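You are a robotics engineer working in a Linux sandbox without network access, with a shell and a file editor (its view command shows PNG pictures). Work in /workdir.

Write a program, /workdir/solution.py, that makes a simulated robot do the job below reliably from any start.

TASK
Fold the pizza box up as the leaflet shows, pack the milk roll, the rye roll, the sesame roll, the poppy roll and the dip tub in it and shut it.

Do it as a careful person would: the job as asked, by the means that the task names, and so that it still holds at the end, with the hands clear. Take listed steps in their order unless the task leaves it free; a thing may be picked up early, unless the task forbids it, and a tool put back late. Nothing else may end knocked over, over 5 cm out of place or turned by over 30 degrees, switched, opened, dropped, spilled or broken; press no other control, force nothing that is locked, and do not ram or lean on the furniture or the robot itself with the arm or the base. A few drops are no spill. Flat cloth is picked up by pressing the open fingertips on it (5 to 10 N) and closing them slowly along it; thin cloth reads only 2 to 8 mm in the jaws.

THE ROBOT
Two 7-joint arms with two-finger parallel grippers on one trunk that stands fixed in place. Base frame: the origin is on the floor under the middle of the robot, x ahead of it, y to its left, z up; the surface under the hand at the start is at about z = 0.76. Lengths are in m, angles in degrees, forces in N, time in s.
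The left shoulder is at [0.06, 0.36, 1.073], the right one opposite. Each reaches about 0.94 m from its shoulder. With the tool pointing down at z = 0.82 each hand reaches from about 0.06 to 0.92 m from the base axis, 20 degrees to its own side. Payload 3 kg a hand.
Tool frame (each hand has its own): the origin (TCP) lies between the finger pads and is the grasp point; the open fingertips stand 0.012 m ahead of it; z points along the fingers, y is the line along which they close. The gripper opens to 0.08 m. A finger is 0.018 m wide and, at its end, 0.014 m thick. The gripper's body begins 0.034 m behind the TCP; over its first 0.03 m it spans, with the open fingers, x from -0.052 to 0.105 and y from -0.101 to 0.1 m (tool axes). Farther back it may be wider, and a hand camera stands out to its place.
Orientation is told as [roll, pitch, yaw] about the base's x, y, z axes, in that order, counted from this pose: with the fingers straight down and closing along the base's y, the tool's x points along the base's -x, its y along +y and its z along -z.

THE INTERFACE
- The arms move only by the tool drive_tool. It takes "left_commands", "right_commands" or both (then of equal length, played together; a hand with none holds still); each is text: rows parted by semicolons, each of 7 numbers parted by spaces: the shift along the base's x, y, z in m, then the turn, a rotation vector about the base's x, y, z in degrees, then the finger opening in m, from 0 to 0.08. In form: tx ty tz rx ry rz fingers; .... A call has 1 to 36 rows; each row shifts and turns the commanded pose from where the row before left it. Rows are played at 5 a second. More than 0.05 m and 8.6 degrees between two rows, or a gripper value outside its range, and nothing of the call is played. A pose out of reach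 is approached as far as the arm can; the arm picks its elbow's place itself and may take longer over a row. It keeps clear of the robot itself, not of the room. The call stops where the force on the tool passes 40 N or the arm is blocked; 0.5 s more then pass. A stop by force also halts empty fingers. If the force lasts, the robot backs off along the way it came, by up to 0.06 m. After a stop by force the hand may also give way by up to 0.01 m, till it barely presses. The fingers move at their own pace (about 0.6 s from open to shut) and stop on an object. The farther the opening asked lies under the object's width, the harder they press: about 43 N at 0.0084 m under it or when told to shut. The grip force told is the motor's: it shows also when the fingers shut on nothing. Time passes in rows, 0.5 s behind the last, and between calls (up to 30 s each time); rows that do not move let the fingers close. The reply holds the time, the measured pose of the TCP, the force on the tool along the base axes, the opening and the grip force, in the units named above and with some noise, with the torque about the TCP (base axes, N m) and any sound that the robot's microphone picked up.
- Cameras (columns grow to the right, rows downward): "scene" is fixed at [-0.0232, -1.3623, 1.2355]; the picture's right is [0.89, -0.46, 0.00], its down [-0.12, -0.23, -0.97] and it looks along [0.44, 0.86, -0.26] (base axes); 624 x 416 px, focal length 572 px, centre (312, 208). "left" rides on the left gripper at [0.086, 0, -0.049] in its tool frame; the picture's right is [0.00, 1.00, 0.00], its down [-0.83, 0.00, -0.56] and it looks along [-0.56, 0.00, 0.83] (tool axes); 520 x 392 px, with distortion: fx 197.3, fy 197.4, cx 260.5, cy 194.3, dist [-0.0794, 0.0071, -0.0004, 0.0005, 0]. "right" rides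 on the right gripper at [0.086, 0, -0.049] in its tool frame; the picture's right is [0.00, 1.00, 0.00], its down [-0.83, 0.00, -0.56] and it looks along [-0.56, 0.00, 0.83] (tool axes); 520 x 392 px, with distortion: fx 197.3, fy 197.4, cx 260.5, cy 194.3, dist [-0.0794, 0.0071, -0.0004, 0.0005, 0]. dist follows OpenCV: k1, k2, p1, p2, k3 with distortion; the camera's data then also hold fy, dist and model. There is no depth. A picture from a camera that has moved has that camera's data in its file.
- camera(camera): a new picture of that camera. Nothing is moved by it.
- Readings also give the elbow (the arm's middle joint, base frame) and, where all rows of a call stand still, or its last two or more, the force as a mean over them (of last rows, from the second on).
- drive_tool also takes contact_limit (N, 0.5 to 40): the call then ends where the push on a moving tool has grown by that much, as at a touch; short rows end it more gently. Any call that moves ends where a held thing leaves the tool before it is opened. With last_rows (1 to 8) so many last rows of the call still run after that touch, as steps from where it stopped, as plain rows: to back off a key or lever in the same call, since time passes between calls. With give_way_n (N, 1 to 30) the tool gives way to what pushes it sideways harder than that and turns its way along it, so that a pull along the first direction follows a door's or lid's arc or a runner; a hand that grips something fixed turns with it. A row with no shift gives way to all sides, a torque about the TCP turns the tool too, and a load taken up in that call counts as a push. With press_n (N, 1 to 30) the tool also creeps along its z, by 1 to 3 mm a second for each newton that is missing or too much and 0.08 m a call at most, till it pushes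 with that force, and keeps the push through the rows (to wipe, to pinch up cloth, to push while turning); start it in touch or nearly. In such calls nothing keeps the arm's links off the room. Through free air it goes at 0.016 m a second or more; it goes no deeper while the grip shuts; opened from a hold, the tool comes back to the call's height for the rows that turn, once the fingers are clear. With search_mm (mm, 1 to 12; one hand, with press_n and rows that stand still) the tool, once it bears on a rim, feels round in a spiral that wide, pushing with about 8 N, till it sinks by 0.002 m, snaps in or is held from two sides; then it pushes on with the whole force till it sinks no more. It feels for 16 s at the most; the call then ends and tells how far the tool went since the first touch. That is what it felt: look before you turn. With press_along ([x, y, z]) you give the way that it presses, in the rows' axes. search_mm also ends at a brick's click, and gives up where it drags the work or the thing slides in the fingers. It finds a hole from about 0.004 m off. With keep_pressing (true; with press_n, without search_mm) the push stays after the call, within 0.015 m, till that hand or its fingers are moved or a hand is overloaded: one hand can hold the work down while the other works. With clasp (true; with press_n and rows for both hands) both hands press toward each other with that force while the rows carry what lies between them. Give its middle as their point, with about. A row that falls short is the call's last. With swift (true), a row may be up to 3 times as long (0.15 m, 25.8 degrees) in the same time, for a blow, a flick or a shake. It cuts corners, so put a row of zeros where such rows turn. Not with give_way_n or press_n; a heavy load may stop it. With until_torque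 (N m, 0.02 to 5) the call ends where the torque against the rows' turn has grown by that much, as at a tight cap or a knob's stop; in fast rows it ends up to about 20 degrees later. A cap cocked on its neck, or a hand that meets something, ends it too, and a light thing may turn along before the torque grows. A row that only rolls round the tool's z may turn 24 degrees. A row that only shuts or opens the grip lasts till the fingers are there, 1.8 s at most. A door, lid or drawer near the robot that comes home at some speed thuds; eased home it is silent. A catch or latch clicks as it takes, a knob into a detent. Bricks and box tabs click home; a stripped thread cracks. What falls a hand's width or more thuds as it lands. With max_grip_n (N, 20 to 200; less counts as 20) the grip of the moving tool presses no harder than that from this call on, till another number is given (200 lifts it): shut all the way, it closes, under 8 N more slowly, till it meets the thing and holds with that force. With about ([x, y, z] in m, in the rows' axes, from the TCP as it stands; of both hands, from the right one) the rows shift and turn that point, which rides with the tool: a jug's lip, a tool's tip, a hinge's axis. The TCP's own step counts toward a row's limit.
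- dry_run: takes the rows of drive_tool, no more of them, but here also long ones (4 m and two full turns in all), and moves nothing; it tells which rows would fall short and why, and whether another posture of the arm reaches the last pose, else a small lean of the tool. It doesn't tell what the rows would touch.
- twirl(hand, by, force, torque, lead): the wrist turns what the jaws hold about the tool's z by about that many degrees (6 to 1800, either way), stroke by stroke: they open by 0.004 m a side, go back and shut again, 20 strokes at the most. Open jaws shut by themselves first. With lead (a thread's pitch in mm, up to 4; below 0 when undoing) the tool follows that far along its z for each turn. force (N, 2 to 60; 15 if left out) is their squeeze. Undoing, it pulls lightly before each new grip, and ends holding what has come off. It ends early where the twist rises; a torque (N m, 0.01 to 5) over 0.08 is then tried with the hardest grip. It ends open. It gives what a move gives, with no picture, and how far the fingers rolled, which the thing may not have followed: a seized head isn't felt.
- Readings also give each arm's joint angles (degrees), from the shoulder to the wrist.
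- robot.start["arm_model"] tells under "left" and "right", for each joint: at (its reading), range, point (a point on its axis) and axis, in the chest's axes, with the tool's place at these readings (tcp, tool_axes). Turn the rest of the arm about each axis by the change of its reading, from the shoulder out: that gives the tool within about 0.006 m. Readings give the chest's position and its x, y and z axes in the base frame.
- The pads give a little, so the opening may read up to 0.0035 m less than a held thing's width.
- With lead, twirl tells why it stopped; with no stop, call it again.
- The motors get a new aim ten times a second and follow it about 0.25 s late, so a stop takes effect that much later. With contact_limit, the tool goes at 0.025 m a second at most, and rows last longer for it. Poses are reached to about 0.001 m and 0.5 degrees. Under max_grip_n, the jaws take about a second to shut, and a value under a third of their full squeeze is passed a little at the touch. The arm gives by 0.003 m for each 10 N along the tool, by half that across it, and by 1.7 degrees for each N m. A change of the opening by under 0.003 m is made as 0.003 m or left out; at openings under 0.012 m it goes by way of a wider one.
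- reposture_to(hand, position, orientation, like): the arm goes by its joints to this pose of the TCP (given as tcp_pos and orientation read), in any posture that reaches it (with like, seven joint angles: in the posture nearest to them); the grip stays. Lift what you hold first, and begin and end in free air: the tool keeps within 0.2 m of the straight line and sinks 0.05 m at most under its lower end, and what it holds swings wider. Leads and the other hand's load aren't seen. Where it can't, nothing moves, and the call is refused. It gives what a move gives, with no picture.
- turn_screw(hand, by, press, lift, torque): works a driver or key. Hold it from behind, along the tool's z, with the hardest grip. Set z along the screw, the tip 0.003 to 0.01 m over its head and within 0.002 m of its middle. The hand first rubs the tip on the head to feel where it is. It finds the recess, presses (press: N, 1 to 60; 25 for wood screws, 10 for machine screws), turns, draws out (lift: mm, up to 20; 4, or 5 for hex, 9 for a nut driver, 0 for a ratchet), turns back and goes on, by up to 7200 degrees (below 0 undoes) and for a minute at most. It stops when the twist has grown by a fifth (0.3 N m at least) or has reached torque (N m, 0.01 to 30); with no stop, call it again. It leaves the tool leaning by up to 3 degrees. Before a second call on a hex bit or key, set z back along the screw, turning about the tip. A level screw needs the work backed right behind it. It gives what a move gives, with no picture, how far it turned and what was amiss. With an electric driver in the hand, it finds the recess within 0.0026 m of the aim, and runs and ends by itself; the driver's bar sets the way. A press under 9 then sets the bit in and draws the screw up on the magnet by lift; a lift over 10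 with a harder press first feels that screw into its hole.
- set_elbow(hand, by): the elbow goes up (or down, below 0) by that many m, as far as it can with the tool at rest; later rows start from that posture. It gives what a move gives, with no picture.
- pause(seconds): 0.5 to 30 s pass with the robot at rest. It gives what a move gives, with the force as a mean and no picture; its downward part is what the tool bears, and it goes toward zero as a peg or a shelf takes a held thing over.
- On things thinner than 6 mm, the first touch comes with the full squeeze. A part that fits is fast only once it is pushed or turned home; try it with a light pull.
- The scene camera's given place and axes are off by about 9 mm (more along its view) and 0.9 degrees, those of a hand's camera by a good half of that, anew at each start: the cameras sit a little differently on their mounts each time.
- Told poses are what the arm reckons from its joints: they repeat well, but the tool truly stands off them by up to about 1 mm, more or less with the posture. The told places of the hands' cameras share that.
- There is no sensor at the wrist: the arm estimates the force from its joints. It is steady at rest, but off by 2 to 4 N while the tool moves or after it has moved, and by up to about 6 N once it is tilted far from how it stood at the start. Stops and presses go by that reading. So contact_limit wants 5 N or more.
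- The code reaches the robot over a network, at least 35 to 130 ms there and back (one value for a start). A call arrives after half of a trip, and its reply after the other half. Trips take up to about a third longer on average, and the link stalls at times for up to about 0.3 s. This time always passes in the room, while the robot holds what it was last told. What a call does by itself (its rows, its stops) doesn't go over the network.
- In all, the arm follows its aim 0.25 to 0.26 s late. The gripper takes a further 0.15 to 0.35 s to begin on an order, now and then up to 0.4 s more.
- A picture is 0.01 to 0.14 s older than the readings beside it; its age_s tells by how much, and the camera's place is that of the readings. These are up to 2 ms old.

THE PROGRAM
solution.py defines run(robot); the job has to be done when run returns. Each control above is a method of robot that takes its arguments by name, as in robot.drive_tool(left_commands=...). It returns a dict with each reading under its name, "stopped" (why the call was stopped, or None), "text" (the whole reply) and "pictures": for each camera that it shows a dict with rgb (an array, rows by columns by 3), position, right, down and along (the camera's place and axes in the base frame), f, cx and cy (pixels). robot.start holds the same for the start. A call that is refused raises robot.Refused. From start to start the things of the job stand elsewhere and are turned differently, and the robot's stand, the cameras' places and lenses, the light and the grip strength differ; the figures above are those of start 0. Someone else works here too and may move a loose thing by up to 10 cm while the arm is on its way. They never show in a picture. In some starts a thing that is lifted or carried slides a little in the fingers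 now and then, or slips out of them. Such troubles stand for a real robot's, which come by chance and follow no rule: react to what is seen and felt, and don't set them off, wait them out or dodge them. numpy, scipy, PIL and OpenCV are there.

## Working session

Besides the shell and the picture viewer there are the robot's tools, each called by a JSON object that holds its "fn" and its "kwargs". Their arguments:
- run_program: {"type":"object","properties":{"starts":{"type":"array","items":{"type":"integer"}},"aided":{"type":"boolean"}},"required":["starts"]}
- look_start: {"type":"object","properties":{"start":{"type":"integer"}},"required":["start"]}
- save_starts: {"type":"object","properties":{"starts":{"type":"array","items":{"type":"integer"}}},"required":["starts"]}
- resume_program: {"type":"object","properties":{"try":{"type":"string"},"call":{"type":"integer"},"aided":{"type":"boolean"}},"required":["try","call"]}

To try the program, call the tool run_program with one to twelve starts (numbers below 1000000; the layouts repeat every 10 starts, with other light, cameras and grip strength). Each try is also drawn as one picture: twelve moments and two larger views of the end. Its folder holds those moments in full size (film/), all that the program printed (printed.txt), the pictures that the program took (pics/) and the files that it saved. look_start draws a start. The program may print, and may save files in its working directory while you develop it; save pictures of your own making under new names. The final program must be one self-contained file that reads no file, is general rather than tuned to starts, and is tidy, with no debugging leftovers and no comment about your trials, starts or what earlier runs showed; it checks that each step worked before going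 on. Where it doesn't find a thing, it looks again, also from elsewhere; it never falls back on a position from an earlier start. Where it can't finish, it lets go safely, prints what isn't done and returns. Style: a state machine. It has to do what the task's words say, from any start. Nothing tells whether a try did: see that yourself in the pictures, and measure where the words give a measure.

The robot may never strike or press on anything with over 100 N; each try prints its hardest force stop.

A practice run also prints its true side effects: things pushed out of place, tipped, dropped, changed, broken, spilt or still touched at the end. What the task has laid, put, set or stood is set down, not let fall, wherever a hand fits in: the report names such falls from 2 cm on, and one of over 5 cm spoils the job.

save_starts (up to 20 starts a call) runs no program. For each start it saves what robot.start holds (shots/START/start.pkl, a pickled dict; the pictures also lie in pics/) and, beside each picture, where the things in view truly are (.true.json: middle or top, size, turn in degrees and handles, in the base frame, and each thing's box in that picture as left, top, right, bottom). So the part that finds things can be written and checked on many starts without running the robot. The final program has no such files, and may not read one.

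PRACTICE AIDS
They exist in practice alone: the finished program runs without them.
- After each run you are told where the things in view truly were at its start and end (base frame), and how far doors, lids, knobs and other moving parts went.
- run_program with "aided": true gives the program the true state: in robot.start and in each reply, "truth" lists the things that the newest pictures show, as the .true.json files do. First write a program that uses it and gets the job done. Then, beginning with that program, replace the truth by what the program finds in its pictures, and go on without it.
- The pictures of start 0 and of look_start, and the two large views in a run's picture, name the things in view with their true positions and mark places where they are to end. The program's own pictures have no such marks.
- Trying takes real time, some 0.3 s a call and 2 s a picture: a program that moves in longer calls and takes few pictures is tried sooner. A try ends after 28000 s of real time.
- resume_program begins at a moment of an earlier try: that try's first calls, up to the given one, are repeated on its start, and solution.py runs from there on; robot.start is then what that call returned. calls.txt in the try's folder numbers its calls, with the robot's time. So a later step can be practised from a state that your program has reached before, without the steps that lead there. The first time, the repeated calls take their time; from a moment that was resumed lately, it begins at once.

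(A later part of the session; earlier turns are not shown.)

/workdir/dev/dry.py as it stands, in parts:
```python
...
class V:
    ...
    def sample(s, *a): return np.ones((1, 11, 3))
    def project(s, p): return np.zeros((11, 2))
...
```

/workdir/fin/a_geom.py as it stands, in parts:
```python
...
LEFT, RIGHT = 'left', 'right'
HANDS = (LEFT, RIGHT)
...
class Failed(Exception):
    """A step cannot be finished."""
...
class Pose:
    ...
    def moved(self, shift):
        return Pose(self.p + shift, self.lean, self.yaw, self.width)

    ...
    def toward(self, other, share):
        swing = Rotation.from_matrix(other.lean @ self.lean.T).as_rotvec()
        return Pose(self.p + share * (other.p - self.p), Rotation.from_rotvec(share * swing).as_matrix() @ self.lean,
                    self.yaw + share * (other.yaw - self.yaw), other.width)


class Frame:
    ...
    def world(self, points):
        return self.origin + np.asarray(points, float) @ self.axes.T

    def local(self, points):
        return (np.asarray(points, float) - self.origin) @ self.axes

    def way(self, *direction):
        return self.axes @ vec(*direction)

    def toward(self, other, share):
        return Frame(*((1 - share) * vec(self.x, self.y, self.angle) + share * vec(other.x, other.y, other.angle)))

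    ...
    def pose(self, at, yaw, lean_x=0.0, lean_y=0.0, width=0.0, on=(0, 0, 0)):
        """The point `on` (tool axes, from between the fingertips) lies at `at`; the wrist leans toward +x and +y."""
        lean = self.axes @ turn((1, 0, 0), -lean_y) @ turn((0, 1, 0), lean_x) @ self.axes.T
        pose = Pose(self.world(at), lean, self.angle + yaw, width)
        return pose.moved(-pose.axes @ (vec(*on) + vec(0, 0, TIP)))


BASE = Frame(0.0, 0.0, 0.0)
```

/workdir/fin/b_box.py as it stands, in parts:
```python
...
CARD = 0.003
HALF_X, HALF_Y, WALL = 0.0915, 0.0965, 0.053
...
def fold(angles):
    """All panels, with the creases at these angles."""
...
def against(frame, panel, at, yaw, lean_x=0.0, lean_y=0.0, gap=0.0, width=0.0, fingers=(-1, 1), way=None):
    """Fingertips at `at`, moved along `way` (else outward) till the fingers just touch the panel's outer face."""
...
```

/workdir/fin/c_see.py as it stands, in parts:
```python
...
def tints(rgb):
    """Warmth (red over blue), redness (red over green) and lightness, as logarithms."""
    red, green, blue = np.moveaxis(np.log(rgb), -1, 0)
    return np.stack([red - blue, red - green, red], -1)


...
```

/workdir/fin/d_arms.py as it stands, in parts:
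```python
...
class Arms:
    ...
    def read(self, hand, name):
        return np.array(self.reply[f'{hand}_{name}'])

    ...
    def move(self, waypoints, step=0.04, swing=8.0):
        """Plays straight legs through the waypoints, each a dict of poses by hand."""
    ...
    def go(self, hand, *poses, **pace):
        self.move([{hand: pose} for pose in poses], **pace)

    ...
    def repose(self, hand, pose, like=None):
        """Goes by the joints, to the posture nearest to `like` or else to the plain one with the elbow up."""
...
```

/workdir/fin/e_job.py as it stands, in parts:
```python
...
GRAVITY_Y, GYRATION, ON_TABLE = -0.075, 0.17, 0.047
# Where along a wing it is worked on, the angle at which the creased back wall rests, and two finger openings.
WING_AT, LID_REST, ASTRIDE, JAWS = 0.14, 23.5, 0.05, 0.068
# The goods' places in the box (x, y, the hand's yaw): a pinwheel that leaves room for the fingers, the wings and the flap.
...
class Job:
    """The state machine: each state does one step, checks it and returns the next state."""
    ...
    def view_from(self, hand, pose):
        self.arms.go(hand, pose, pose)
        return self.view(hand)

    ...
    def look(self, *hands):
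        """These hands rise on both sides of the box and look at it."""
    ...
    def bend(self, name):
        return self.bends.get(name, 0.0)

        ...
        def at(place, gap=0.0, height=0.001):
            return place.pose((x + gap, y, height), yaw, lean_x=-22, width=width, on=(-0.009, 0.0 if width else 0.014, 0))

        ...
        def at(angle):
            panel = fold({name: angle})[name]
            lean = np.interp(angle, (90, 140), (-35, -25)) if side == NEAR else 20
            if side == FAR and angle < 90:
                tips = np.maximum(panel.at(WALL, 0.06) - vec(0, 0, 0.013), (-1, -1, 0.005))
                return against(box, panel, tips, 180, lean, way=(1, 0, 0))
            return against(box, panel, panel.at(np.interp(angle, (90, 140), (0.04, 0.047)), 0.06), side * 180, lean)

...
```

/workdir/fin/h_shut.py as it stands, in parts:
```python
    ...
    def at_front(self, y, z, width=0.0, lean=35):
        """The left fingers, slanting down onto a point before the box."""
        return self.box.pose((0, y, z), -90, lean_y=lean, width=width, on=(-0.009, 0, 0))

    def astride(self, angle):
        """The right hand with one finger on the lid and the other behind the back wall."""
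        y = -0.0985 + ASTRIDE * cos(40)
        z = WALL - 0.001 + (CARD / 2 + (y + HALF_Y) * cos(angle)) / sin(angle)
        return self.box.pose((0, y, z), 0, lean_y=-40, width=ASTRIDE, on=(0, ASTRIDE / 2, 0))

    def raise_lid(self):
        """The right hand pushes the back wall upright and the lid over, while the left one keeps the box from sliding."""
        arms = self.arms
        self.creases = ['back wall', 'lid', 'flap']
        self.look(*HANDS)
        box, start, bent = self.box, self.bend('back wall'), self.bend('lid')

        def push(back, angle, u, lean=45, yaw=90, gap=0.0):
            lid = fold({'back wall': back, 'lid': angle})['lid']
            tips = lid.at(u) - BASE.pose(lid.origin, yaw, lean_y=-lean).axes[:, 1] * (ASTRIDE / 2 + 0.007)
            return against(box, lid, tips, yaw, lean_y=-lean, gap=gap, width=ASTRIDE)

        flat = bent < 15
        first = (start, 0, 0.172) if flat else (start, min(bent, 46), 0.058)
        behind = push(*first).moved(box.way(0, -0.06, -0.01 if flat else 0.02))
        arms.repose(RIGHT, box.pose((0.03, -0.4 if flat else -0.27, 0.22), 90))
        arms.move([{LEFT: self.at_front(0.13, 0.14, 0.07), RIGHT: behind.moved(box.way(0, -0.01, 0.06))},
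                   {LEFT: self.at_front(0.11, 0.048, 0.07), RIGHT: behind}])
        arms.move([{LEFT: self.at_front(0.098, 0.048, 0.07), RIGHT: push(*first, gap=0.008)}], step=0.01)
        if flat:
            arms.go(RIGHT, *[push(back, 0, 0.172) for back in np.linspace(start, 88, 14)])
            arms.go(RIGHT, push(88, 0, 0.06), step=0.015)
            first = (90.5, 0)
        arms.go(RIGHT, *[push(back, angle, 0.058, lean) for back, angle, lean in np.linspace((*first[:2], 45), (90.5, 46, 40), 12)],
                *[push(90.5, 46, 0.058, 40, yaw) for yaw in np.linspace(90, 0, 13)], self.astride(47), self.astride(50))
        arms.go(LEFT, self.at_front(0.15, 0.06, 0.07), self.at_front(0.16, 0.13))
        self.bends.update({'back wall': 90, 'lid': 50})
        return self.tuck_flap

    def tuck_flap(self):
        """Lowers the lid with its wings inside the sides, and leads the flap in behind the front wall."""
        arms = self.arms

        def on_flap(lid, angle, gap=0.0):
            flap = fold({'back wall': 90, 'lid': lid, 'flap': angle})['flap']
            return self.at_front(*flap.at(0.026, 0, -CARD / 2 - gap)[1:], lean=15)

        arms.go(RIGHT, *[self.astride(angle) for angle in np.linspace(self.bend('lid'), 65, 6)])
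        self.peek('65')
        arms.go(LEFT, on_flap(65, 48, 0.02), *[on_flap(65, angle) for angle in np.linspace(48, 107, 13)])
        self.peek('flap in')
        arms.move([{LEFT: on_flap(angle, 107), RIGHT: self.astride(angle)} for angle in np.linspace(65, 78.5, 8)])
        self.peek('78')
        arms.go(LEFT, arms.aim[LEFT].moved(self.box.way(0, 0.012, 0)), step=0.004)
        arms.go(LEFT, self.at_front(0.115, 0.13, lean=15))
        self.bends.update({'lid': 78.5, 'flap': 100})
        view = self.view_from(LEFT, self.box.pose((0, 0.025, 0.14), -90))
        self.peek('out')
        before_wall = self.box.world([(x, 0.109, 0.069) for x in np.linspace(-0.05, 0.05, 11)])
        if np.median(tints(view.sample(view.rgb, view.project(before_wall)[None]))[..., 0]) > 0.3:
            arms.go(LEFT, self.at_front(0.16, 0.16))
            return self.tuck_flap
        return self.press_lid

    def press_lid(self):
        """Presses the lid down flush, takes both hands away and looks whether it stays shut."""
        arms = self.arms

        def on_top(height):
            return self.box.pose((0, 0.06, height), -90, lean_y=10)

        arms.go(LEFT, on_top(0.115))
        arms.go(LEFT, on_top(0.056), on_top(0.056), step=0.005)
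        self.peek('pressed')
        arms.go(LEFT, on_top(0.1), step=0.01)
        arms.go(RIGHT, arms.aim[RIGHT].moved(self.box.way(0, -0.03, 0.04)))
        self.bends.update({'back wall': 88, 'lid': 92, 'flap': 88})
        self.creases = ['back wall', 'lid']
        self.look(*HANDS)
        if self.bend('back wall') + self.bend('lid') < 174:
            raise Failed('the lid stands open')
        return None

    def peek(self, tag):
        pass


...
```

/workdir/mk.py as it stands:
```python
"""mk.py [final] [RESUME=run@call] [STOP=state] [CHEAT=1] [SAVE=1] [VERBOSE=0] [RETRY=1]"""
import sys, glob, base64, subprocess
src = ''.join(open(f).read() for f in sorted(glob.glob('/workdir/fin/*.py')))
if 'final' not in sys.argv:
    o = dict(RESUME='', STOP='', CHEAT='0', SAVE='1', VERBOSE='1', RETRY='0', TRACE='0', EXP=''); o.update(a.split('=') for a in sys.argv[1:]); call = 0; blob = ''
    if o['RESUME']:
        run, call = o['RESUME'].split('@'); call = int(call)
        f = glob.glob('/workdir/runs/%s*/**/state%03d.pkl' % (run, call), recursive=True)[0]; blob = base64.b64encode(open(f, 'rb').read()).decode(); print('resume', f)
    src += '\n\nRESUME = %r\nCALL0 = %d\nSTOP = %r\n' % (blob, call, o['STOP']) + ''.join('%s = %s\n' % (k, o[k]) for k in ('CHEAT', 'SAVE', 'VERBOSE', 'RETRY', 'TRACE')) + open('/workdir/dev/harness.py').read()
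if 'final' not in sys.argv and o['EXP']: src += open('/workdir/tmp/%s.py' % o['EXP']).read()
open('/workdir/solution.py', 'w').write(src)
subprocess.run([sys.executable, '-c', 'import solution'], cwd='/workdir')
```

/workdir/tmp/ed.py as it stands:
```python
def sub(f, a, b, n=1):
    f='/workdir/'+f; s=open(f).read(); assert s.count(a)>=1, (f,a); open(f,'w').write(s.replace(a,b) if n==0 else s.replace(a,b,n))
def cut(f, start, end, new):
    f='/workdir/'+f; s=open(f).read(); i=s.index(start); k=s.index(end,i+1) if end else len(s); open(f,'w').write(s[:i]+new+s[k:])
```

```bash
cd /workdir; python - <<'EOF'
exec(open('/workdir/tmp/ed.py').read())
sub('fin/h_shut.py', "z = WALL - 0.001 + (CARD / 2", "z = WALL + 0.0006 + (CARD / 2")
cut('fin/h_shut.py', "    def tuck_flap(self):", "    def press_lid(self):", '''    def tuck_flap(self):
        """The left fingers' side pushes the flap's edge in; the right hand lowers the lid till the edge slips behind the wall."""
        arms = self.arms
        _, y, z = fold({**self.bends, 'lid': AJAR})['flap'].at(0.0455)
        arms.go(RIGHT, *[self.astride(angle) for angle in np.linspace(50, AJAR + OFFSET, 7)])
        self.peek('ajar')
        arms.go(LEFT, self.at_front(y + 0.02, z - 0.005, lean=0))
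        arms.go(LEFT, self.at_front(y + 0.006, z - 0.0085, lean=0), self.at_front(0.0835, 0.0595, lean=0), step=0.005)
        self.peek('flap in')
        arms.go(RIGHT, *[self.astride(angle) for angle in np.linspace(AJAR + OFFSET, 86 + OFFSET, 14)])
        self.peek('down')
        arms.go(LEFT, self.at_front(0.096, 0.062, lean=0), step=0.005)
        self.bends.update({'lid': 86, 'flap': 90})
        view = self.view_from(LEFT, self.box.pose((0, 0.03, 0.14), -90))
        self.peek('out')
        before_wall = self.box.world([(x, 0.116, 0.06) for x in np.linspace(-0.05, 0.05, 11)])
        if np.median(tints(view.sample(view.rgb, view.project(before_wall)[None]))[..., 0]) > 0.3:
            raise Failed('the flap lies outside the front wall')
        return self.press_lid

''')
sub('fin/h_shut.py', "arms.go(LEFT, self.at_front(0.096, 0.062, lean=0), step=0.005)\n", "arms.go(LEFT, self.at_front(0.096, 0.062, lean=0), self.at_front(0.096, 0.1, lean=0), step=0.01)\n")
sub('fin/e_job.py', "# Where along a wing it is worked on, the angle at which the creased back wall rests, and two finger openings.\nWING_AT, LID_REST, ASTRIDE, JAWS = 0.14, 23.5, 0.05, 0.068", "# Where along a wing it is worked on, and two finger openings.\nWING_AT, ASTRIDE, JAWS = 0.14, 0.05, 0.068\n# The angle at which the creased back wall rests, and that of the lid while its flap is pushed in.\nLID_REST, AJAR = 23.5, 69.5\nOFFSET = 0")
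EOF
echo "OFFSET = -3" > tmp/x6.py; python mk.py RESUME=056_start6@404 EXP=x6 RETRY=1
```

```text
resume /workdir/runs/056_start6/state404.pkl
```

{"fn": "resume_program", "kwargs": {"try": "056_start6", "call": 404, "aided": true}}

```text
start 6: the program ran to its end; ended at 787 s after 26 calls; force stops 0; side effects: none; picture: runs/066_start6/film.png
truly, at the start (base frame, m): pizza box middle [0.552, -0.187, 0.761], turned 150.0 degrees; milk roll middle [0.435, 0.242, 0.782], turned -88.0 degrees; pizza box inside top [0.551, -0.189, 0.763], turned 150.0 degrees; rye roll middle [0.439, 0.158, 0.781], turned -63.0 degrees; sesame roll middle [0.521, 0.246, 0.781], turned -38.0 degrees; poppy roll middle [0.525, 0.162, 0.781], turned -13.0 degrees; dip tub middle [0.625, 0.14, 0.773], turned -90.0 degrees; pizza box leaflet middle [0.78, 0.26, 0.893], turned -75.0 degrees; bread board middle [0.48, 0.202, 0.764], turned -88.0 degrees; pizza box right side middle [0.449, -0.129, 0.761], turned to 0.0 degrees (shut 90.0, open 0.0); pizza box back wall middle [0.491, -0.295, 0.761], turned to -0.0 degrees (shut 90.0, open 0.0); pizza box front wall middle [0.613, -0.08, 0.761], turned to -0.0 degrees (shut 90.0, open 0.0); pizza box right back ear middle [0.389, -0.236, 0.761], turned to 0.0 degrees (shut 90.0, open 0.0); pizza box left side middle [0.655, -0.246, 0.761], turned to 0.0 degrees (shut 90.0, open 0.0); pizza box right front ear middle [0.51, -0.023, 0.761], turned to -0.0 degrees (shut 90.0, open 0.0); pizza box wall top middle [0.628, -0.054, 0.761], turned to -0.0 degrees (shut 90.0, open 0.0)
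truly, at the end (base frame, m): pizza box wall top middle [0.505, -0.025, 0.815], turned to 84.1 degrees (shut 90.0, open 0.0); pizza box lid middle [0.505, -0.126, 0.814], turned to 92.9 degrees (shut 90.0, open 0.0); pizza box lid flap middle [0.505, -0.033, 0.791], turned to 86.9 degrees (shut 90.0, open 0.0); pizza box inner wall middle [0.505, -0.029, 0.789], turned to 95.0 degrees (shut 90.0, open 0.0); pizza box front wall middle [0.505, -0.022, 0.788], turned to 89.5 degrees (shut 90.0, open 0.0); pizza box right lid wing middle [0.419, -0.123, 0.793], turned to 91.6 degrees (shut 90.0, open 0.0); pizza box left lid wing middle [0.592, -0.122, 0.793], turned to 91.5 degrees (shut 90.0, open 0.0); pizza box right side middle [0.414, -0.119, 0.788], turned to 89.7 degrees (shut 90.0, open 0.0); pizza box left side middle [0.597, -0.118, 0.788], turned to 89.8 degrees (shut 90.0, open 0.0); pizza box back wall middle [0.506, -0.216, 0.788], turned to 87.7 degrees (shut 90.0, open 0.0); bread board middle [0.48, 0.202, 0.764], turned -88.0 degrees; pizza box leaflet middle [0.78, 0.26, 0.893], turned -75.0 degrees
truly, parts that move: pizza box right side turns from 90 (shut) to 0 (open) degrees: 0 at the start, 0 to 89.8 on the way, 89.7 at the end; pizza box back wall turns from 90 (shut) to 0 (open) degrees: -0 at the start, -0 to 90.5 on the way, 87.7 at the end; pizza box front wall turns from 90 (shut) to 0 (open) degrees: -0 at the start, -0 to 89.5 on the way, 89.5 at the end; pizza box right back ear turns from 90 (shut) to 0 (open) degrees: 0 at the start, 0 to 90 on the way, 89.5 at the end; pizza box left side turns from 90 (shut) to 0 (open) degrees: 0 at the start, 0 to 89.8 on the way, 89.8 at the end; pizza box right front ear turns from 90 (shut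) to 0 (open) degrees: -0 at the start, -0 to 89.6 on the way, 89.6 at the end; pizza box wall top turns from 90 (shut) to 0 (open) degrees: -0 at the start, -0 to 84.1 on the way, 84.1 at the end; pizza box lid turns from 90 (shut) to 0 (open) degrees: 52.2 at the start, 52.2 to 92.9 on the way, 92.9 at the end
@404 tuck_flap
   peek 407 ajar [5. 1.] -0.2 bw 90 lid 66 flap 50 wn 92 wf 92 [ 3.  1. -3.] [1. 1. 5.]
   peek 411 flap in [5. 1.] -0.2 bw 86 lid 74 flap 97 wn 92 wf 92 [3. 6. 3.] [ 0. -3.  2.]
   peek 414 down [5. 0.] -0.2 bw 87 lid 86 flap 95 wn 92 wf 92 [ 3.  4. -1.] [ 1. -1.  5.]
   peek 419 out [4. 2.] -0.2 bw 87 lid 87 flap 91 wn 92 wf 92 [ 4.  1. -0.] [1. 1. 3.]
@419 press_lid
   peek 423 pressed [4. 2.] -0.2 bw 88 lid 93 flap 87 wn 92 wf 92 [2. 2. 2.] [1. 1. 0.]
   look 430 (0.505 -0.119 0.2) err -0.0 1.1 0.7 455/478 | bw 87/88 lid 91/93
```

```bash
cd /workdir; echo "OFFSET = 3" > tmp/x6.py; python mk.py RESUME=056_start6@404 EXP=x6 RETRY=1
```

```text
resume /workdir/runs/056_start6/state404.pkl
```

{"fn": "resume_program", "kwargs": {"try": "056_start6", "call": 404, "aided": true}}

```text
start 6: the program ran to its end; ended at 917 s after 96 calls; force stops 4, the hardest at 48 N; side effects: roll box lid is still touched; picture: runs/067_start6/film.png
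truly, at the start (base frame, m): pizza box middle [0.552, -0.187, 0.761], turned 150.0 degrees; milk roll middle [0.435, 0.242, 0.782], turned -88.0 degrees; pizza box inside top [0.551, -0.189, 0.763], turned 150.0 degrees; rye roll middle [0.439, 0.158, 0.781], turned -63.0 degrees; sesame roll middle [0.521, 0.246, 0.781], turned -38.0 degrees; poppy roll middle [0.525, 0.162, 0.781], turned -13.0 degrees; dip tub middle [0.625, 0.14, 0.773], turned -90.0 degrees; pizza box leaflet middle [0.78, 0.26, 0.893], turned -75.0 degrees; bread board middle [0.48, 0.202, 0.764], turned -88.0 degrees; pizza box right side middle [0.449, -0.129, 0.761], turned to 0.0 degrees (shut 90.0, open 0.0); pizza box back wall middle [0.491, -0.295, 0.761], turned to -0.0 degrees (shut 90.0, open 0.0); pizza box front wall middle [0.613, -0.08, 0.761], turned to -0.0 degrees (shut 90.0, open 0.0); pizza box right back ear middle [0.389, -0.236, 0.761], turned to 0.0 degrees (shut 90.0, open 0.0); pizza box left side middle [0.655, -0.246, 0.761], turned to 0.0 degrees (shut 90.0, open 0.0); pizza box right front ear middle [0.51, -0.023, 0.761], turned to -0.0 degrees (shut 90.0, open 0.0); pizza box wall top middle [0.628, -0.054, 0.761], turned to -0.0 degrees (shut 90.0, open 0.0)
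truly, at the end (base frame, m): pizza box middle [0.459, -0.095, 0.761], turned 168.0 degrees; milk roll middle [0.405, -0.104, 0.777], turned -9.0 degrees; pizza box inside top [0.459, -0.097, 0.763], turned 168.0 degrees; rye roll middle [0.48, -0.15, 0.776], turned 166.0 degrees; sesame roll middle [0.525, -0.067, 0.776], turned -14.0 degrees; poppy roll middle [0.444, -0.029, 0.776], turned -102.0 degrees; dip tub middle [0.463, -0.087, 0.776], turned -106.0 degrees; pizza box lid middle [0.441, -0.183, 0.89], turned to 56.3 degrees (shut 90.0, open 0.0); pizza box left lid wing middle [0.531, -0.181, 0.885], turned to 87.5 degrees (shut 90.0, open 0.0); pizza box left back ear middle [0.501, -0.201, 0.788], turned to 87.0 degrees (shut 90.0, open 0.0); pizza box back wall middle [0.436, -0.204, 0.784], turned to 56.6 degrees (shut 90.0, open 0.0); pizza box lid flap middle [0.452, -0.129, 0.983], turned to 42.7 degrees (shut 90.0, open 0.0); pizza box right lid wing middle [0.359, -0.144, 0.885], turned to 87.5 degrees (shut 90.0, open 0.0); pizza box right back ear middle [0.378, -0.174, 0.789], turned to 87.0 degrees (shut 90.0, open 0.0); pizza box left side middle [0.549, -0.114, 0.788], turned to 89.0 degrees (shut 90.0, open 0.0); pizza box wall top middle [0.479, -0.003, 0.815], turned to 83.9 degrees (shut 90.0, open 0.0)
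truly, parts that move: pizza box right side turns from 90 (shut) to 0 (open) degrees: 0 at the start, 0 to 89.8 on the way, 89 at the end; pizza box back wall turns from 90 (shut) to 0 (open) degrees: -0 at the start, -0 to 90.5 on the way, 56.6 at the end; pizza box front wall turns from 90 (shut) to 0 (open) degrees: -0 at the start, -0 to 90.5 on the way, 89.5 at the end; pizza box right back ear turns from 90 (shut) to 0 (open) degrees: 0 at the start, 0 to 94.7 on the way, 87 at the end; pizza box left side turns from 90 (shut) to 0 (open) degrees: 0 at the start, 0 to 89.8 on the way, 89 at the end; pizza box right front ear turns from 90 (shut) to 0 (open) degrees: -0 at the start, -0 to 89.6 on the way, 89.6 at the end; pizza box wall top turns from 90 (shut) to 0 (open) degrees: -0 at the start, -0 to 84.2 on the way, 83.9 at the end; pizza box lid turns from 90 (shut) to 0 (open) degrees: 52.2 at the start, 52.2 to 90.6 on the way, 56.3 at the end
@404 tuck_flap
   peek 407 ajar [5. 1.] -0.2 bw 90 lid 73 flap 50 wn 92 wf 92 [ 4.  2. -2.] [2. 2. 4.]
   peek 411 flap in [ 5. -0.] -0.3 bw 88 lid 90 flap 17 wn 92 wf 92 [3. 6. 7.] [ 1. -3.  1.]
   peek 414 down [ 5. -0.] -0.3 bw 88 lid 91 flap 14 wn 92 wf 92 [3. 5. 6.] [-0. -2.  6.]
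   peek 419 out [5. 1.] -0.1 bw 89 lid 89 flap 26 wn 92 wf 92 [ 3. -0.  0.] [0. 2. 7.]
tuck_flap: the flap lies outside the front wall
   ! 422 tuck_flap stopped in row 5 (right hand): the held thing left the tool; the commanded pose is now the
   look 429 (0.506 -0.121 -0.0) err -0.4 1.2 0.5 250/258 | bw 52/? lid 50/54 flap 90/44
@429 raise_lid
   look 434 (0.506 -0.121 -0.0) err -0.2 1.1 0.6 248/256 | bw 53/? lid 49/54 flap 90/44
   ! 438 raise_lid stopped in row 14 (right hand): the force on the tool passed its limit at 40 N (the readin
raise_lid: stopped in row 14 (right hand): the force on the tool passed its limit at 40 N (the readings are from after the stop)
   look 447 (0.506 -0.106 1.2) err -0.0 1.4 0.5 248/260 | bw 55/? lid 49/55 flap 90/44
@447 raise_lid
   look 452 (0.506 -0.106 1.2) err 0.1 1.2 0.5 249/257 | bw 55/? lid 50/55 flap 90/44
   ! 456 raise_lid stopped in row 15 (right hand): the force on the tool passed its limit at 41 N (the readin
raise_lid: stopped in row 15 (right hand): the force on the tool passed its limit at 41 N (the readings are from after the stop)
   look 465 (0.506 -0.090 3.0) err -0.3 0.9 0.5 253/262 | bw 56/? lid 49/55 flap 90/44
@465 raise_lid
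   look 470 (0.506 -0.090 3.0) err -0.2 1.0 0.4 248/258 | bw 55/? lid 51/55 flap 90/44
@475 tuck_flap
   ! 476 tuck_flap stopped in row 4 (right hand): the force on the tool passed its limit at 48 N (the reading
tuck_flap: stopped in row 4 (right hand): the force on the tool passed its limit at 48 N (the readings are from after the stop)
   look 485 (0.485 -0.092 -3.7) err 0.6 0.9 0.6 241/256 | bw 63/? lid 43/56 flap 90/44
@485 raise_lid
   look 490 (0.485 -0.092 -3.7) err -0.5 0.6 0.8 216/239 | bw 61/? lid 44/56 flap 90/44
@495 tuck_flap
   ! 496 tuck_flap stopped in row 5 (right hand): the force on the tool passed its limit at 44 N (the reading
tuck_flap: stopped in row 5 (right hand): the force on the tool passed its limit at 44 N (the readings are from after the stop)
Not done: shutting the box
```

```bash
cd /workdir; python - <<'EOF'
exec(open('/workdir/tmp/ed.py').read())
cut('fin/h_shut.py', "    def raise_lid(self):", "    def press_lid(self):", '''    def raise_lid(self):
        """The right hand pushes the back wall upright and the lid over, while the left one keeps the box from sliding."""
        arms = self.arms
        self.creases = ['back wall', 'lid']
        self.look(*HANDS)
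        box, start = self.box, self.bend('back wall')

        def push(back, angle, u, lean=45, yaw=90):
            lid = fold({'back wall': back, 'lid': angle})['lid']
            tips = lid.at(u) - BASE.pose(lid.origin, yaw, lean_y=-lean).axes[:, 1] * (ASTRIDE / 2 + 0.007)
            return against(box, lid, tips, yaw, lean_y=-lean, width=ASTRIDE)

        def at_hinge(back, width=0.0):
            hinge = fold({'back wall': back})['lid'].origin
            return box.pose(hinge + (0, -0.002, 0.001), 0, lean_y=-40, width=width, on=(0, -width / 2, 0))

        if self.bend('lid') < 25:
            path = [push(back, 0, 0.172) for back in np.linspace(start, 88, 14)] + [push(88, 0, u) for u in np.linspace(0.16, 0.06, 8)]
            path += [push(90.5, angle, 0.058, lean) for angle, lean in np.linspace((0, 45), (46, 40), 12)]
            path += [push(90.5, 46, 0.058, 40, yaw) for yaw in np.linspace(90, 0, 13)]
            behind = path[0].moved(box.way(0, -0.06, -0.01))
        else:
            path = [at_hinge(back) for back in np.linspace(start - 6, 90, 14)]
            path += [at_hinge(90, width) for width in np.linspace(0.01, ASTRIDE, 9)]
            behind = path[0].moved(box.way(0, -0.03, 0.02))
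        arms.repose(RIGHT, box.pose((0, box.local(behind.p)[1], 0.22), behind.yaw - box.angle))
        arms.move([{LEFT: self.at_front(0.13, 0.14, 0.07), RIGHT: behind.moved(box.way(0, -0.01, 0.06))},
                   {LEFT: self.at_front(0.11, 0.048, 0.07), RIGHT: behind}])
        arms.move([{LEFT: self.at_front(0.098, 0.048, 0.07), RIGHT: behind.toward(path[0], 0.8)}], step=0.01)
        arms.go(RIGHT, *path, self.astride(50))
        arms.go(LEFT, self.at_front(0.15, 0.06, 0.07))
        self.bends.update({'back wall': 90, 'lid': 50})
        return self.tuck_flap

    def tuck_flap(self):
        """The left fingers' side pushes the flap's edge in; the right hand lowers the lid till the edge slips behind the wall."""
        arms = self.arms
        _, y, z = fold({**self.bends, 'lid': AJAR})['flap'].at(0.0455)
        arms.go(LEFT, self.at_front(0.16, 0.14, lean=0))
        arms.go(RIGHT, self.astride(55), self.astride(AJAR + OFFSET), step=0.002)
        self.peek('ajar')
        arms.go(LEFT, self.at_front(y + 0.02, z - 0.01, lean=0))
        arms.go(LEFT, self.at_front(y + 0.0065, z - 0.014, lean=0), self.at_front(0.0835, 0.0595, lean=0), step=0.005)
        self.peek('flap in')
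        arms.go(RIGHT, self.astride(86 + OFFSET), step=0.001)
        self.peek('down')
        arms.go(LEFT, self.at_front(0.096, 0.062, lean=0), self.at_front(0.096, 0.1, lean=0), step=0.01)
        self.bends.update({'lid': 86, 'flap': 40})
        view = self.view_from(LEFT, self.box.pose((0, 0.03, 0.14), -90))
        self.peek('out')
        before_wall = self.box.world([(x, 0.116, 0.06) for x in np.linspace(-0.05, 0.05, 11)])
        flap_is_outside = np.median(tints(view.sample(view.rgb, view.project(before_wall)[None]))[..., 0]) > 0.3
        return self.tuck_flap if flap_is_outside else self.press_lid

''')
sub('fin/h_shut.py', "self.bends.update({'back wall': 88, 'lid': 92, 'flap': 88})\n        self.creases = ['back wall', 'lid']\n        self.look(*HANDS)\n        if self.bend('back wall') + self.bend('lid') < 174:\n", "self.bends.update({'back wall': 88, 'lid': 92, 'flap': 88})\n        self.look(*HANDS)\n        if self.bend('back wall') + self.bend('lid') < 174:\n            self.bends['flap'] = 35\n")
sub('fin/e_job.py', "23.5, 69.5", "23.5, 68")
EOF
cat > tmp/x6.py <<'EOF'
OFFSET = 5
_tuck = Job.tuck_flap
def tuck_flap(self):
    global OFFSET
    self.creases = ['back wall', 'lid']
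    r = _tuck(self); self.n = getattr(self, 'n', 0) + 1; OFFSET = 0
    if self.n == 2: raise Failed('test')
    return r
Job.tuck_flap = tuck_flap
EOF
python mk.py RESUME=056_start6@404 EXP=x6 RETRY=1
```

```text
resume /workdir/runs/056_start6/state404.pkl
```

{"fn": "resume_program", "kwargs": {"try": "056_start6", "call": 404, "aided": true}}

```text
start 6: the program ran to its end; ended at 857 s after 79 calls; force stops 0; side effects: none; picture: runs/068_start6/film.png
truly, at the start (base frame, m): pizza box middle [0.552, -0.187, 0.761], turned 150.0 degrees; milk roll middle [0.435, 0.242, 0.782], turned -88.0 degrees; pizza box inside top [0.551, -0.189, 0.763], turned 150.0 degrees; rye roll middle [0.439, 0.158, 0.781], turned -63.0 degrees; sesame roll middle [0.521, 0.246, 0.781], turned -38.0 degrees; poppy roll middle [0.525, 0.162, 0.781], turned -13.0 degrees; dip tub middle [0.625, 0.14, 0.773], turned -90.0 degrees; pizza box leaflet middle [0.78, 0.26, 0.893], turned -75.0 degrees; bread board middle [0.48, 0.202, 0.764], turned -88.0 degrees; pizza box right side middle [0.449, -0.129, 0.761], turned to 0.0 degrees (shut 90.0, open 0.0); pizza box back wall middle [0.491, -0.295, 0.761], turned to -0.0 degrees (shut 90.0, open 0.0); pizza box front wall middle [0.613, -0.08, 0.761], turned to -0.0 degrees (shut 90.0, open 0.0); pizza box right back ear middle [0.389, -0.236, 0.761], turned to 0.0 degrees (shut 90.0, open 0.0); pizza box left side middle [0.655, -0.246, 0.761], turned to 0.0 degrees (shut 90.0, open 0.0); pizza box right front ear middle [0.51, -0.023, 0.761], turned to -0.0 degrees (shut 90.0, open 0.0); pizza box wall top middle [0.628, -0.054, 0.761], turned to -0.0 degrees (shut 90.0, open 0.0)
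truly, at the end (base frame, m): pizza box wall top middle [0.503, -0.023, 0.815], turned to 84.2 degrees (shut 90.0, open 0.0); pizza box lid middle [0.504, -0.124, 0.814], turned to 92.7 degrees (shut 90.0, open 0.0); pizza box lid flap middle [0.503, -0.031, 0.791], turned to 87.1 degrees (shut 90.0, open 0.0); pizza box inner wall middle [0.503, -0.027, 0.789], turned to 95.0 degrees (shut 90.0, open 0.0); pizza box front wall middle [0.503, -0.02, 0.788], turned to 89.5 degrees (shut 90.0, open 0.0); pizza box left lid wing middle [0.591, -0.119, 0.793], turned to 91.0 degrees (shut 90.0, open 0.0); pizza box right lid wing middle [0.418, -0.121, 0.793], turned to 91.1 degrees (shut 90.0, open 0.0); pizza box left side middle [0.596, -0.116, 0.788], turned to 89.7 degrees (shut 90.0, open 0.0); pizza box right side middle [0.413, -0.118, 0.788], turned to 89.7 degrees (shut 90.0, open 0.0); pizza box back wall middle [0.505, -0.214, 0.788], turned to 87.6 degrees (shut 90.0, open 0.0); bread board middle [0.48, 0.202, 0.764], turned -88.0 degrees; pizza box leaflet middle [0.78, 0.26, 0.893], turned -75.0 degrees
truly, parts that move: pizza box right side turns from 90 (shut) to 0 (open) degrees: 0 at the start, 0 to 89.8 on the way, 89.7 at the end; pizza box back wall turns from 90 (shut) to 0 (open) degrees: -0 at the start, -0 to 90.5 on the way, 87.6 at the end; pizza box front wall turns from 90 (shut) to 0 (open) degrees: -0 at the start, -0 to 89.5 on the way, 89.5 at the end; pizza box right back ear turns from 90 (shut) to 0 (open) degrees: 0 at the start, 0 to 90 on the way, 89.4 at the end; pizza box left side turns from 90 (shut) to 0 (open) degrees: 0 at the start, 0 to 89.8 on the way, 89.7 at the end; pizza box right front ear turns from 90 (shut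) to 0 (open) degrees: -0 at the start, -0 to 89.6 on the way, 89.6 at the end; pizza box wall top turns from 90 (shut) to 0 (open) degrees: -0 at the start, -0 to 84.2 on the way, 84.2 at the end; pizza box lid turns from 90 (shut) to 0 (open) degrees: 52.2 at the start, 51.4 to 92.7 on the way, 92.7 at the end
@404 tuck_flap
   peek 408 ajar [5. 1.] -0.2 bw 90 lid 75 flap 50 wn 92 wf 92 [4. 1. 0.] [-1.  3.  4.]
   peek 412 flap in [ 6. -2.] -0.3 bw 87 lid 90 flap 18 wn 92 [ 5. 10.  9.] [ 0. -5. -0.]
   peek 415 down [ 6. -2.] -0.2 bw 87 lid 91 flap 16 wn 92 [5. 9. 8.] [-1. -4. 10.]
   peek 420 out [ 5. -1.] -0.2 bw 89 lid 89 flap 26 wn 92 wf 92 [ 4.  2. -1.] [ 0. -1. 13.]
@420 tuck_flap
   ! 422 tuck_flap stopped in row 5 (right hand): the held thing left the tool; the commanded pose is now the
   peek 425 ajar [4. 6.] -0.4 bw 85 lid 73 flap 35 wn 92 wf 92 [5. 0. 1.] [2. 3. 2.]
   peek 429 flap in [4. 1.] -0.2 bw 86 lid 74 flap 97 wn 92 wf 91 [ 2. 10.  3.] [ 1. -2.  2.]
   peek 432 down [5. 1.] -0.2 bw 86 lid 76 flap 96 wn 91 wf 91 [ 4. 10. -3.] [-2. -2. 27.]
   peek 437 out [4. 1.] -0.0 bw 87 lid 87 flap 91 wn 91 wf 91 [2. 2. 0.] [2. 0. 6.]
tuck_flap: test
   look 446 (0.505 -0.119 0.4) err 0.4 1.4 0.2 424/483 | bw 87/87 lid 88/87
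@446 raise_lid
   look 451 (0.505 -0.118 0.7) 424/485 | bw 87 lid 88
@456 tuck_flap
   peek 460 ajar None None bw 87 lid 87 flap 91 wn 91 wf 91 [2. 2. 0.] [1. 2. 1.]
   peek 464 flap in [-1. -1.] 0.1 bw 87 lid 87 flap 91 wn 91 wf 91 [4. 9. 2.] [ 0. -1. -0.]
   peek 467 down [-1. -1.] 0.1 bw 87 lid 88 flap 90 wn 91 [4. 8. 2.] [ 0. -2.  6.]
   peek 472 out None None bw 87 lid 88 flap 90 wn 91 wf 91 [ 5.  3. -0.] [1. 1. 6.]
@472 press_lid
   peek 476 pressed None None bw 88 lid 93 flap 87 wn 91 wf 91 [ 3. -1.  1.] [0. 0. 1.]
   look 483 (0.504 -0.116 1.2) 445/469 | bw 88 lid 91
```

```bash
cd /workdir; ls; wc -l fin/*; cat mk.py; cat dev/harness.py
```

```text
cat.py
dev
fin
mk.py
mk.sh
pics
runs
shots
show.sh
solution.py
start0
tmp
  118 fin/a_geom.py
  111 fin/b_box.py
  329 fin/c_see.py
  137 fin/d_arms.py
  413 fin/e_job.py
  177 fin/f_lid.py
  111 fin/g_pack.py
   93 fin/h_shut.py
 1489 total
"""mk.py [final] [RESUME=run@call] [STOP=state] [CHEAT=1] [SAVE=1] [VERBOSE=0] [RETRY=1]"""
import sys, glob, base64, subprocess
src = ''.join(open(f).read() for f in sorted(glob.glob('/workdir/fin/*.py')))
if 'final' not in sys.argv:
    o = dict(RESUME='', STOP='', CHEAT='0', SAVE='1', VERBOSE='1', RETRY='0', TRACE='0', EXP=''); o.update(a.split('=') for a in sys.argv[1:]); call = 0; blob = ''
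    if o['RESUME']:
        run, call = o['RESUME'].split('@'); call = int(call)
        f = glob.glob('/workdir/runs/%s*/**/state%03d.pkl' % (run, call), recursive=True)[0]; blob = base64.b64encode(open(f, 'rb').read()).decode(); print('resume', f)
    src += '\n\nRESUME = %r\nCALL0 = %d\nSTOP = %r\n' % (blob, call, o['STOP']) + ''.join('%s = %s\n' % (k, o[k]) for k in ('CHEAT', 'SAVE', 'VERBOSE', 'RETRY', 'TRACE')) + open('/workdir/dev/harness.py').read()
if 'final' not in sys.argv and o['EXP']: src += open('/workdir/tmp/%s.py' % o['EXP']).read()
open('/workdir/solution.py', 'w').write(src)
subprocess.run([sys.executable, '-c', 'import solution'], cwd='/workdir')


# ================================================================ development harness
import pickle, base64, time, traceback
TRUE_NAMES = {'right side': ('side', NEAR), 'left side': ('side', FAR), 'right lid wing': ('wing', NEAR), 'left lid wing': ('wing', FAR), 'lid flap': 'flap',
              'right front ear': ('ear', NEAR, FRONT), 'right back ear': ('ear', NEAR, BACK), 'left front ear': ('ear', FAR, FRONT), 'left back ear': ('ear', FAR, BACK)}
PIV = {'right side': (-.0915, 0), 'left side': (.0915, 0), 'front wall': (0, .0965), 'back wall': (0, -.0965)}
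def short(k):
    return ''.join(w[0] for w in k.split()) if isinstance(k, str) and ' ' in k else k if isinstance(k, str) else k[0][0] + 'nf'[k[1] > 0] + ('BF'[k[2] > 0] if len(k) > 2 else '')
def true_box(T):
    T = {k.replace('pizza box ', ''): t for k, t in T.items()}
    bends = {TRUE_NAMES.get(k, k): t['now'] for k, t in T.items() if 'now' in t}
    t = T.get('pizza box')
    if not t: return None, bends
    th = wrap(t['yaw'] - 180)
    A = np.array([(0, 0)] + [PIV[k] for k in PIV if k in T], float); B = np.array([t['centre'][:2]] + [T[k]['pivot'][:2] for k in PIV if k in T]); a, c = A - A.mean(0), B - B.mean(0)
    if len(A) > 2: th = 0.4 * th + 0.6 * np.degrees(np.arctan2((a[:, 0] * c[:, 1] - a[:, 1] * c[:, 0]).sum(), (a * c).sum()))
    return Frame(*(B.mean(0) - turn((0, 0, 1), th)[:2, :2] @ A.mean(0)), th), bends
class Spy:
    def __init__(s, robot): s.r, s.T, s.n, s.start, s.Refused = robot, {}, CALL0, robot.start, robot.Refused; s.peak = 0
    def __getattr__(s, name):
        def call(**kw):
            r = getattr(s.r, name)(**kw); s.n += 1
            if name == 'camera': s.T.update({t['name']: t for t in r.get('truth', [])})
            else: s.T = {}
            if r.get('stopped'): print('   -' if 'left the tool' in r['stopped'] and s.job.state in ('grasp', 'exp') else '   !', s.n, s.job.state, r['stopped'][:90])
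            for l in r['text'].split('\n'):
                if 'out of reach' in l: print('   !', s.n, l[:200])
                if l.startswith('heard') and 'click' not in l: print('   ~', s.n, l[:80])
            return r
        return call
class Dev(Job):
    def view(self, hand):
        v = Job.view(self, hand)
        if SAVE and hand == LEFT and self.state in ('survey_goods', 'find_good', 'grasp', 'stow', 'tuck_flap'):
            pickle.dump({'view': (v.hand, v.picture, v.spheres, v.mount.copy()), 'true': {k: t for k, t in self.robot.T.items() if k in GOODS}, 'box': self.box and vars(self.box), 'edge': self.edge, 'state': self.state, 'good': self.good, 'packed': list(self.packed), 'hand': (self.arms.aim[LEFT].p, self.arms.aim[LEFT].yaw)}, open('goods%03d.pkl' % self.robot.n, 'wb'))
        return v
    def calibrate(self, hand, views): self.logged(lambda: Job.calibrate(self, hand, views), views, [], True)
    def locate(self, views): self.logged(lambda: Job.locate(self, views), views, self.creases)
    def logged(self, call, views, creases, calibrate=False):
        before = (self.box, dict(self.bends)); error = None
        try: call()
        except Failed as e: error = e
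        F, bends = true_box(self.robot.T); ag = '%d/%d' % agreement(views, self.box, self.bends)
        if SAVE: pickle.dump({'views': [(v.hand, v.picture, v.spheres, v.mount.copy()) for v in views], 'before': (vars(before[0]), before[1]), 'creases': list(creases), 'true': F and vars(F), 'bends': bends, 'state': self.state}, open('look%03d.pkl' % self.robot.n, 'wb'))
        if F:
            e = F.local(self.box.origin) * 1000
            print('   look %d (%.3f %.3f %.1f) err %.1f %.1f %.1f %s |' % (self.robot.n, F.x, F.y, F.angle, e[0], e[1], self.box.angle - F.angle, ag), ' '.join('%s %.0f/%s' % (short(k), self.bends.get(k, 0), '%.0f' % bends[k] if k in bends else '?') for k in creases))
            if CHEAT == 1 and not calibrate: self.box = F; self.bends.update(bends); error = None
        else: print('   look %d (%.3f %.3f %.1f) %s |' % (self.robot.n, self.box.x, self.box.y, self.box.angle, ag), ' '.join('%s %.0f' % (short(k), self.bends.get(k, 0)) for k in creases))
        if error: raise error
    def detect(self, view, low, high):
        R = Job.detect(self, view, low, high); found = R.get(self.good)
        t = self.robot.T.get(self.good); true = t and Good(*t['centre'][:2], t['yaw'], round(t['foot_top_z'][0] - TABLE_Z, 4))
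        if true and self.good in self.goods and self.state == 'grasp' and np.linalg.norm(true.origin - self.goods[self.good].origin) > 0.02: print('   moved', self.good, np.round((true.origin - self.goods[self.good].origin)[:2] * 1000), true.floor, 'hand z', round(self.arms.aim[LEFT].p[2] - 0.772, 3))
        if true: print('   see', self.robot.n, self.good, found and '%s yaw %.0f floor %.3f/%.3f' % (np.round((found.origin - true.origin)[:2] * 1000), wrap(4 * (found.angle - true.angle)) / 4, found.floor, true.floor), 'lies %s tilt %.0f' % (np.round((self.box.local(true.origin)[:2] - SPOTS[self.good][:2]) * 1000), t['tilt']) if abs(self.box.local(true.origin)[1]) < .09 else '')
        else: print('   see', self.robot.n, self.good, bool(found), len(R))
        return R
    def feels_good(self):
        r = Job.feels_good(self); print('   feel', self.arms.aim[LEFT].width, self.arms.read(LEFT, 'gripper_width'), self.arms.read(LEFT, 'finger_force'), r); return r
    def peek(self, tag, cameras=('scene', LEFT)):
        if not VERBOSE: return
        if self.state == 'stow':
            self.view(LEFT); t = self.robot.T.get(self.good); a = self.arms.aim[LEFT]
            return print('   peek', self.robot.n, tag, t and np.round(a.axes.T @ (t['centre'] - a.p) * 1000), t and t['tilt'], self.arms.read(LEFT, 'gripper_width'), self.arms.read(LEFT, 'finger_force'))
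        for c in cameras: self.robot.camera(camera=c)
        F, b = true_box(self.robot.T); print('   peek', self.robot.n, tag, F and np.round(self.box.local(F.origin)[:2] * 1000), F and round(F.angle - self.box.angle, 1), ' '.join('%s %.0f' % (short(k), b[k]) for k in ['back wall', 'lid', 'flap'] + WINGS if k in b), np.round(self.arms.read(LEFT, 'contact_force')), np.round(self.arms.read(RIGHT, 'contact_force')))
    def step(self, state):
        self.state = state.__name__
        pickle.dump({'state': self.state, 'job': {k: v for k, v in vars(self).items() if k not in ('robot', 'arms', 'box', 'goods')}, 'goods': {k: (g.x, g.y, g.angle, g.floor) for k, g in self.goods.items()}, 'grips': self.arms.grips, 'box': self.box and (self.box.x, self.box.y, self.box.angle),
                     'aim': {h: (p.p, p.lean, p.yaw, p.width) for h, p in self.arms.aim.items()}, 'holds': self.arms.holds, 'reply': {k: v for k, v in self.arms.reply.items() if k not in ('pictures', 'truth')}}, open('state%03d.pkl' % self.robot.n, 'wb'))
        print('@%d %s' % (self.robot.n, self.state))
        if self.state == STOP: return None
        if VERBOSE and self.state in ('flap', 'square_wings', 'turn_back'): self.peek('enter', ['scene'])
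        try: return state()
        except Failed as e:
            if RETRY: raise
            print('   FAILED', e); return None
import builtins
LOG = []
def print(*a):
    LOG.append(' '.join(map(str, a))); open('log.txt', 'a').write(LOG[-1] + '\n')
    if RESUME or any(k in LOG[-1] for k in ('FAILED', 'EXPECT', '   !', '   ~', 'moved', 'not done')) or LOG[-1][0] not in ' @': builtins.print(LOG[-1])
def run(robot):
    spy = Spy(robot)
    if RESUME:
        S = pickle.loads(base64.b64decode(RESUME)); spy.start = S['reply']; job = Dev(spy); vars(job).update(S['job']); job.box = S['box'] and Frame(*S['box'])
        job.arms.aim = {h: Pose(*p) for h, p in S['aim'].items()}; job.arms.holds = S['holds']; job.arms.grips = S.get('grips', set()); job.goods = {k: Good(*g) for k, g in S.get('goods', {}).items()}; state = getattr(job, S['state'])
    else: job = Dev(spy); state = job.survey
    spy.job = job
    if 'exp' in globals(): job.state = 'exp'; return exp(job)
    if TRACE:
        play = job.arms.play
        def traced(hands, path):
            done = 0
            for i in range(0, len(path), TRACE):
                done += play(hands, path[i:i + TRACE])
                if job.arms.reply['stopped']: break
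                job.peek('%s %d/%d w %.4f %.4f' % (''.join(h[0] for h in hands), done, len(path), *[job.arms.read(h, 'gripper_width') for h in HANDS]), ('scene', LEFT))
            return done
        job.arms.play = traced
    job.work(state)
```

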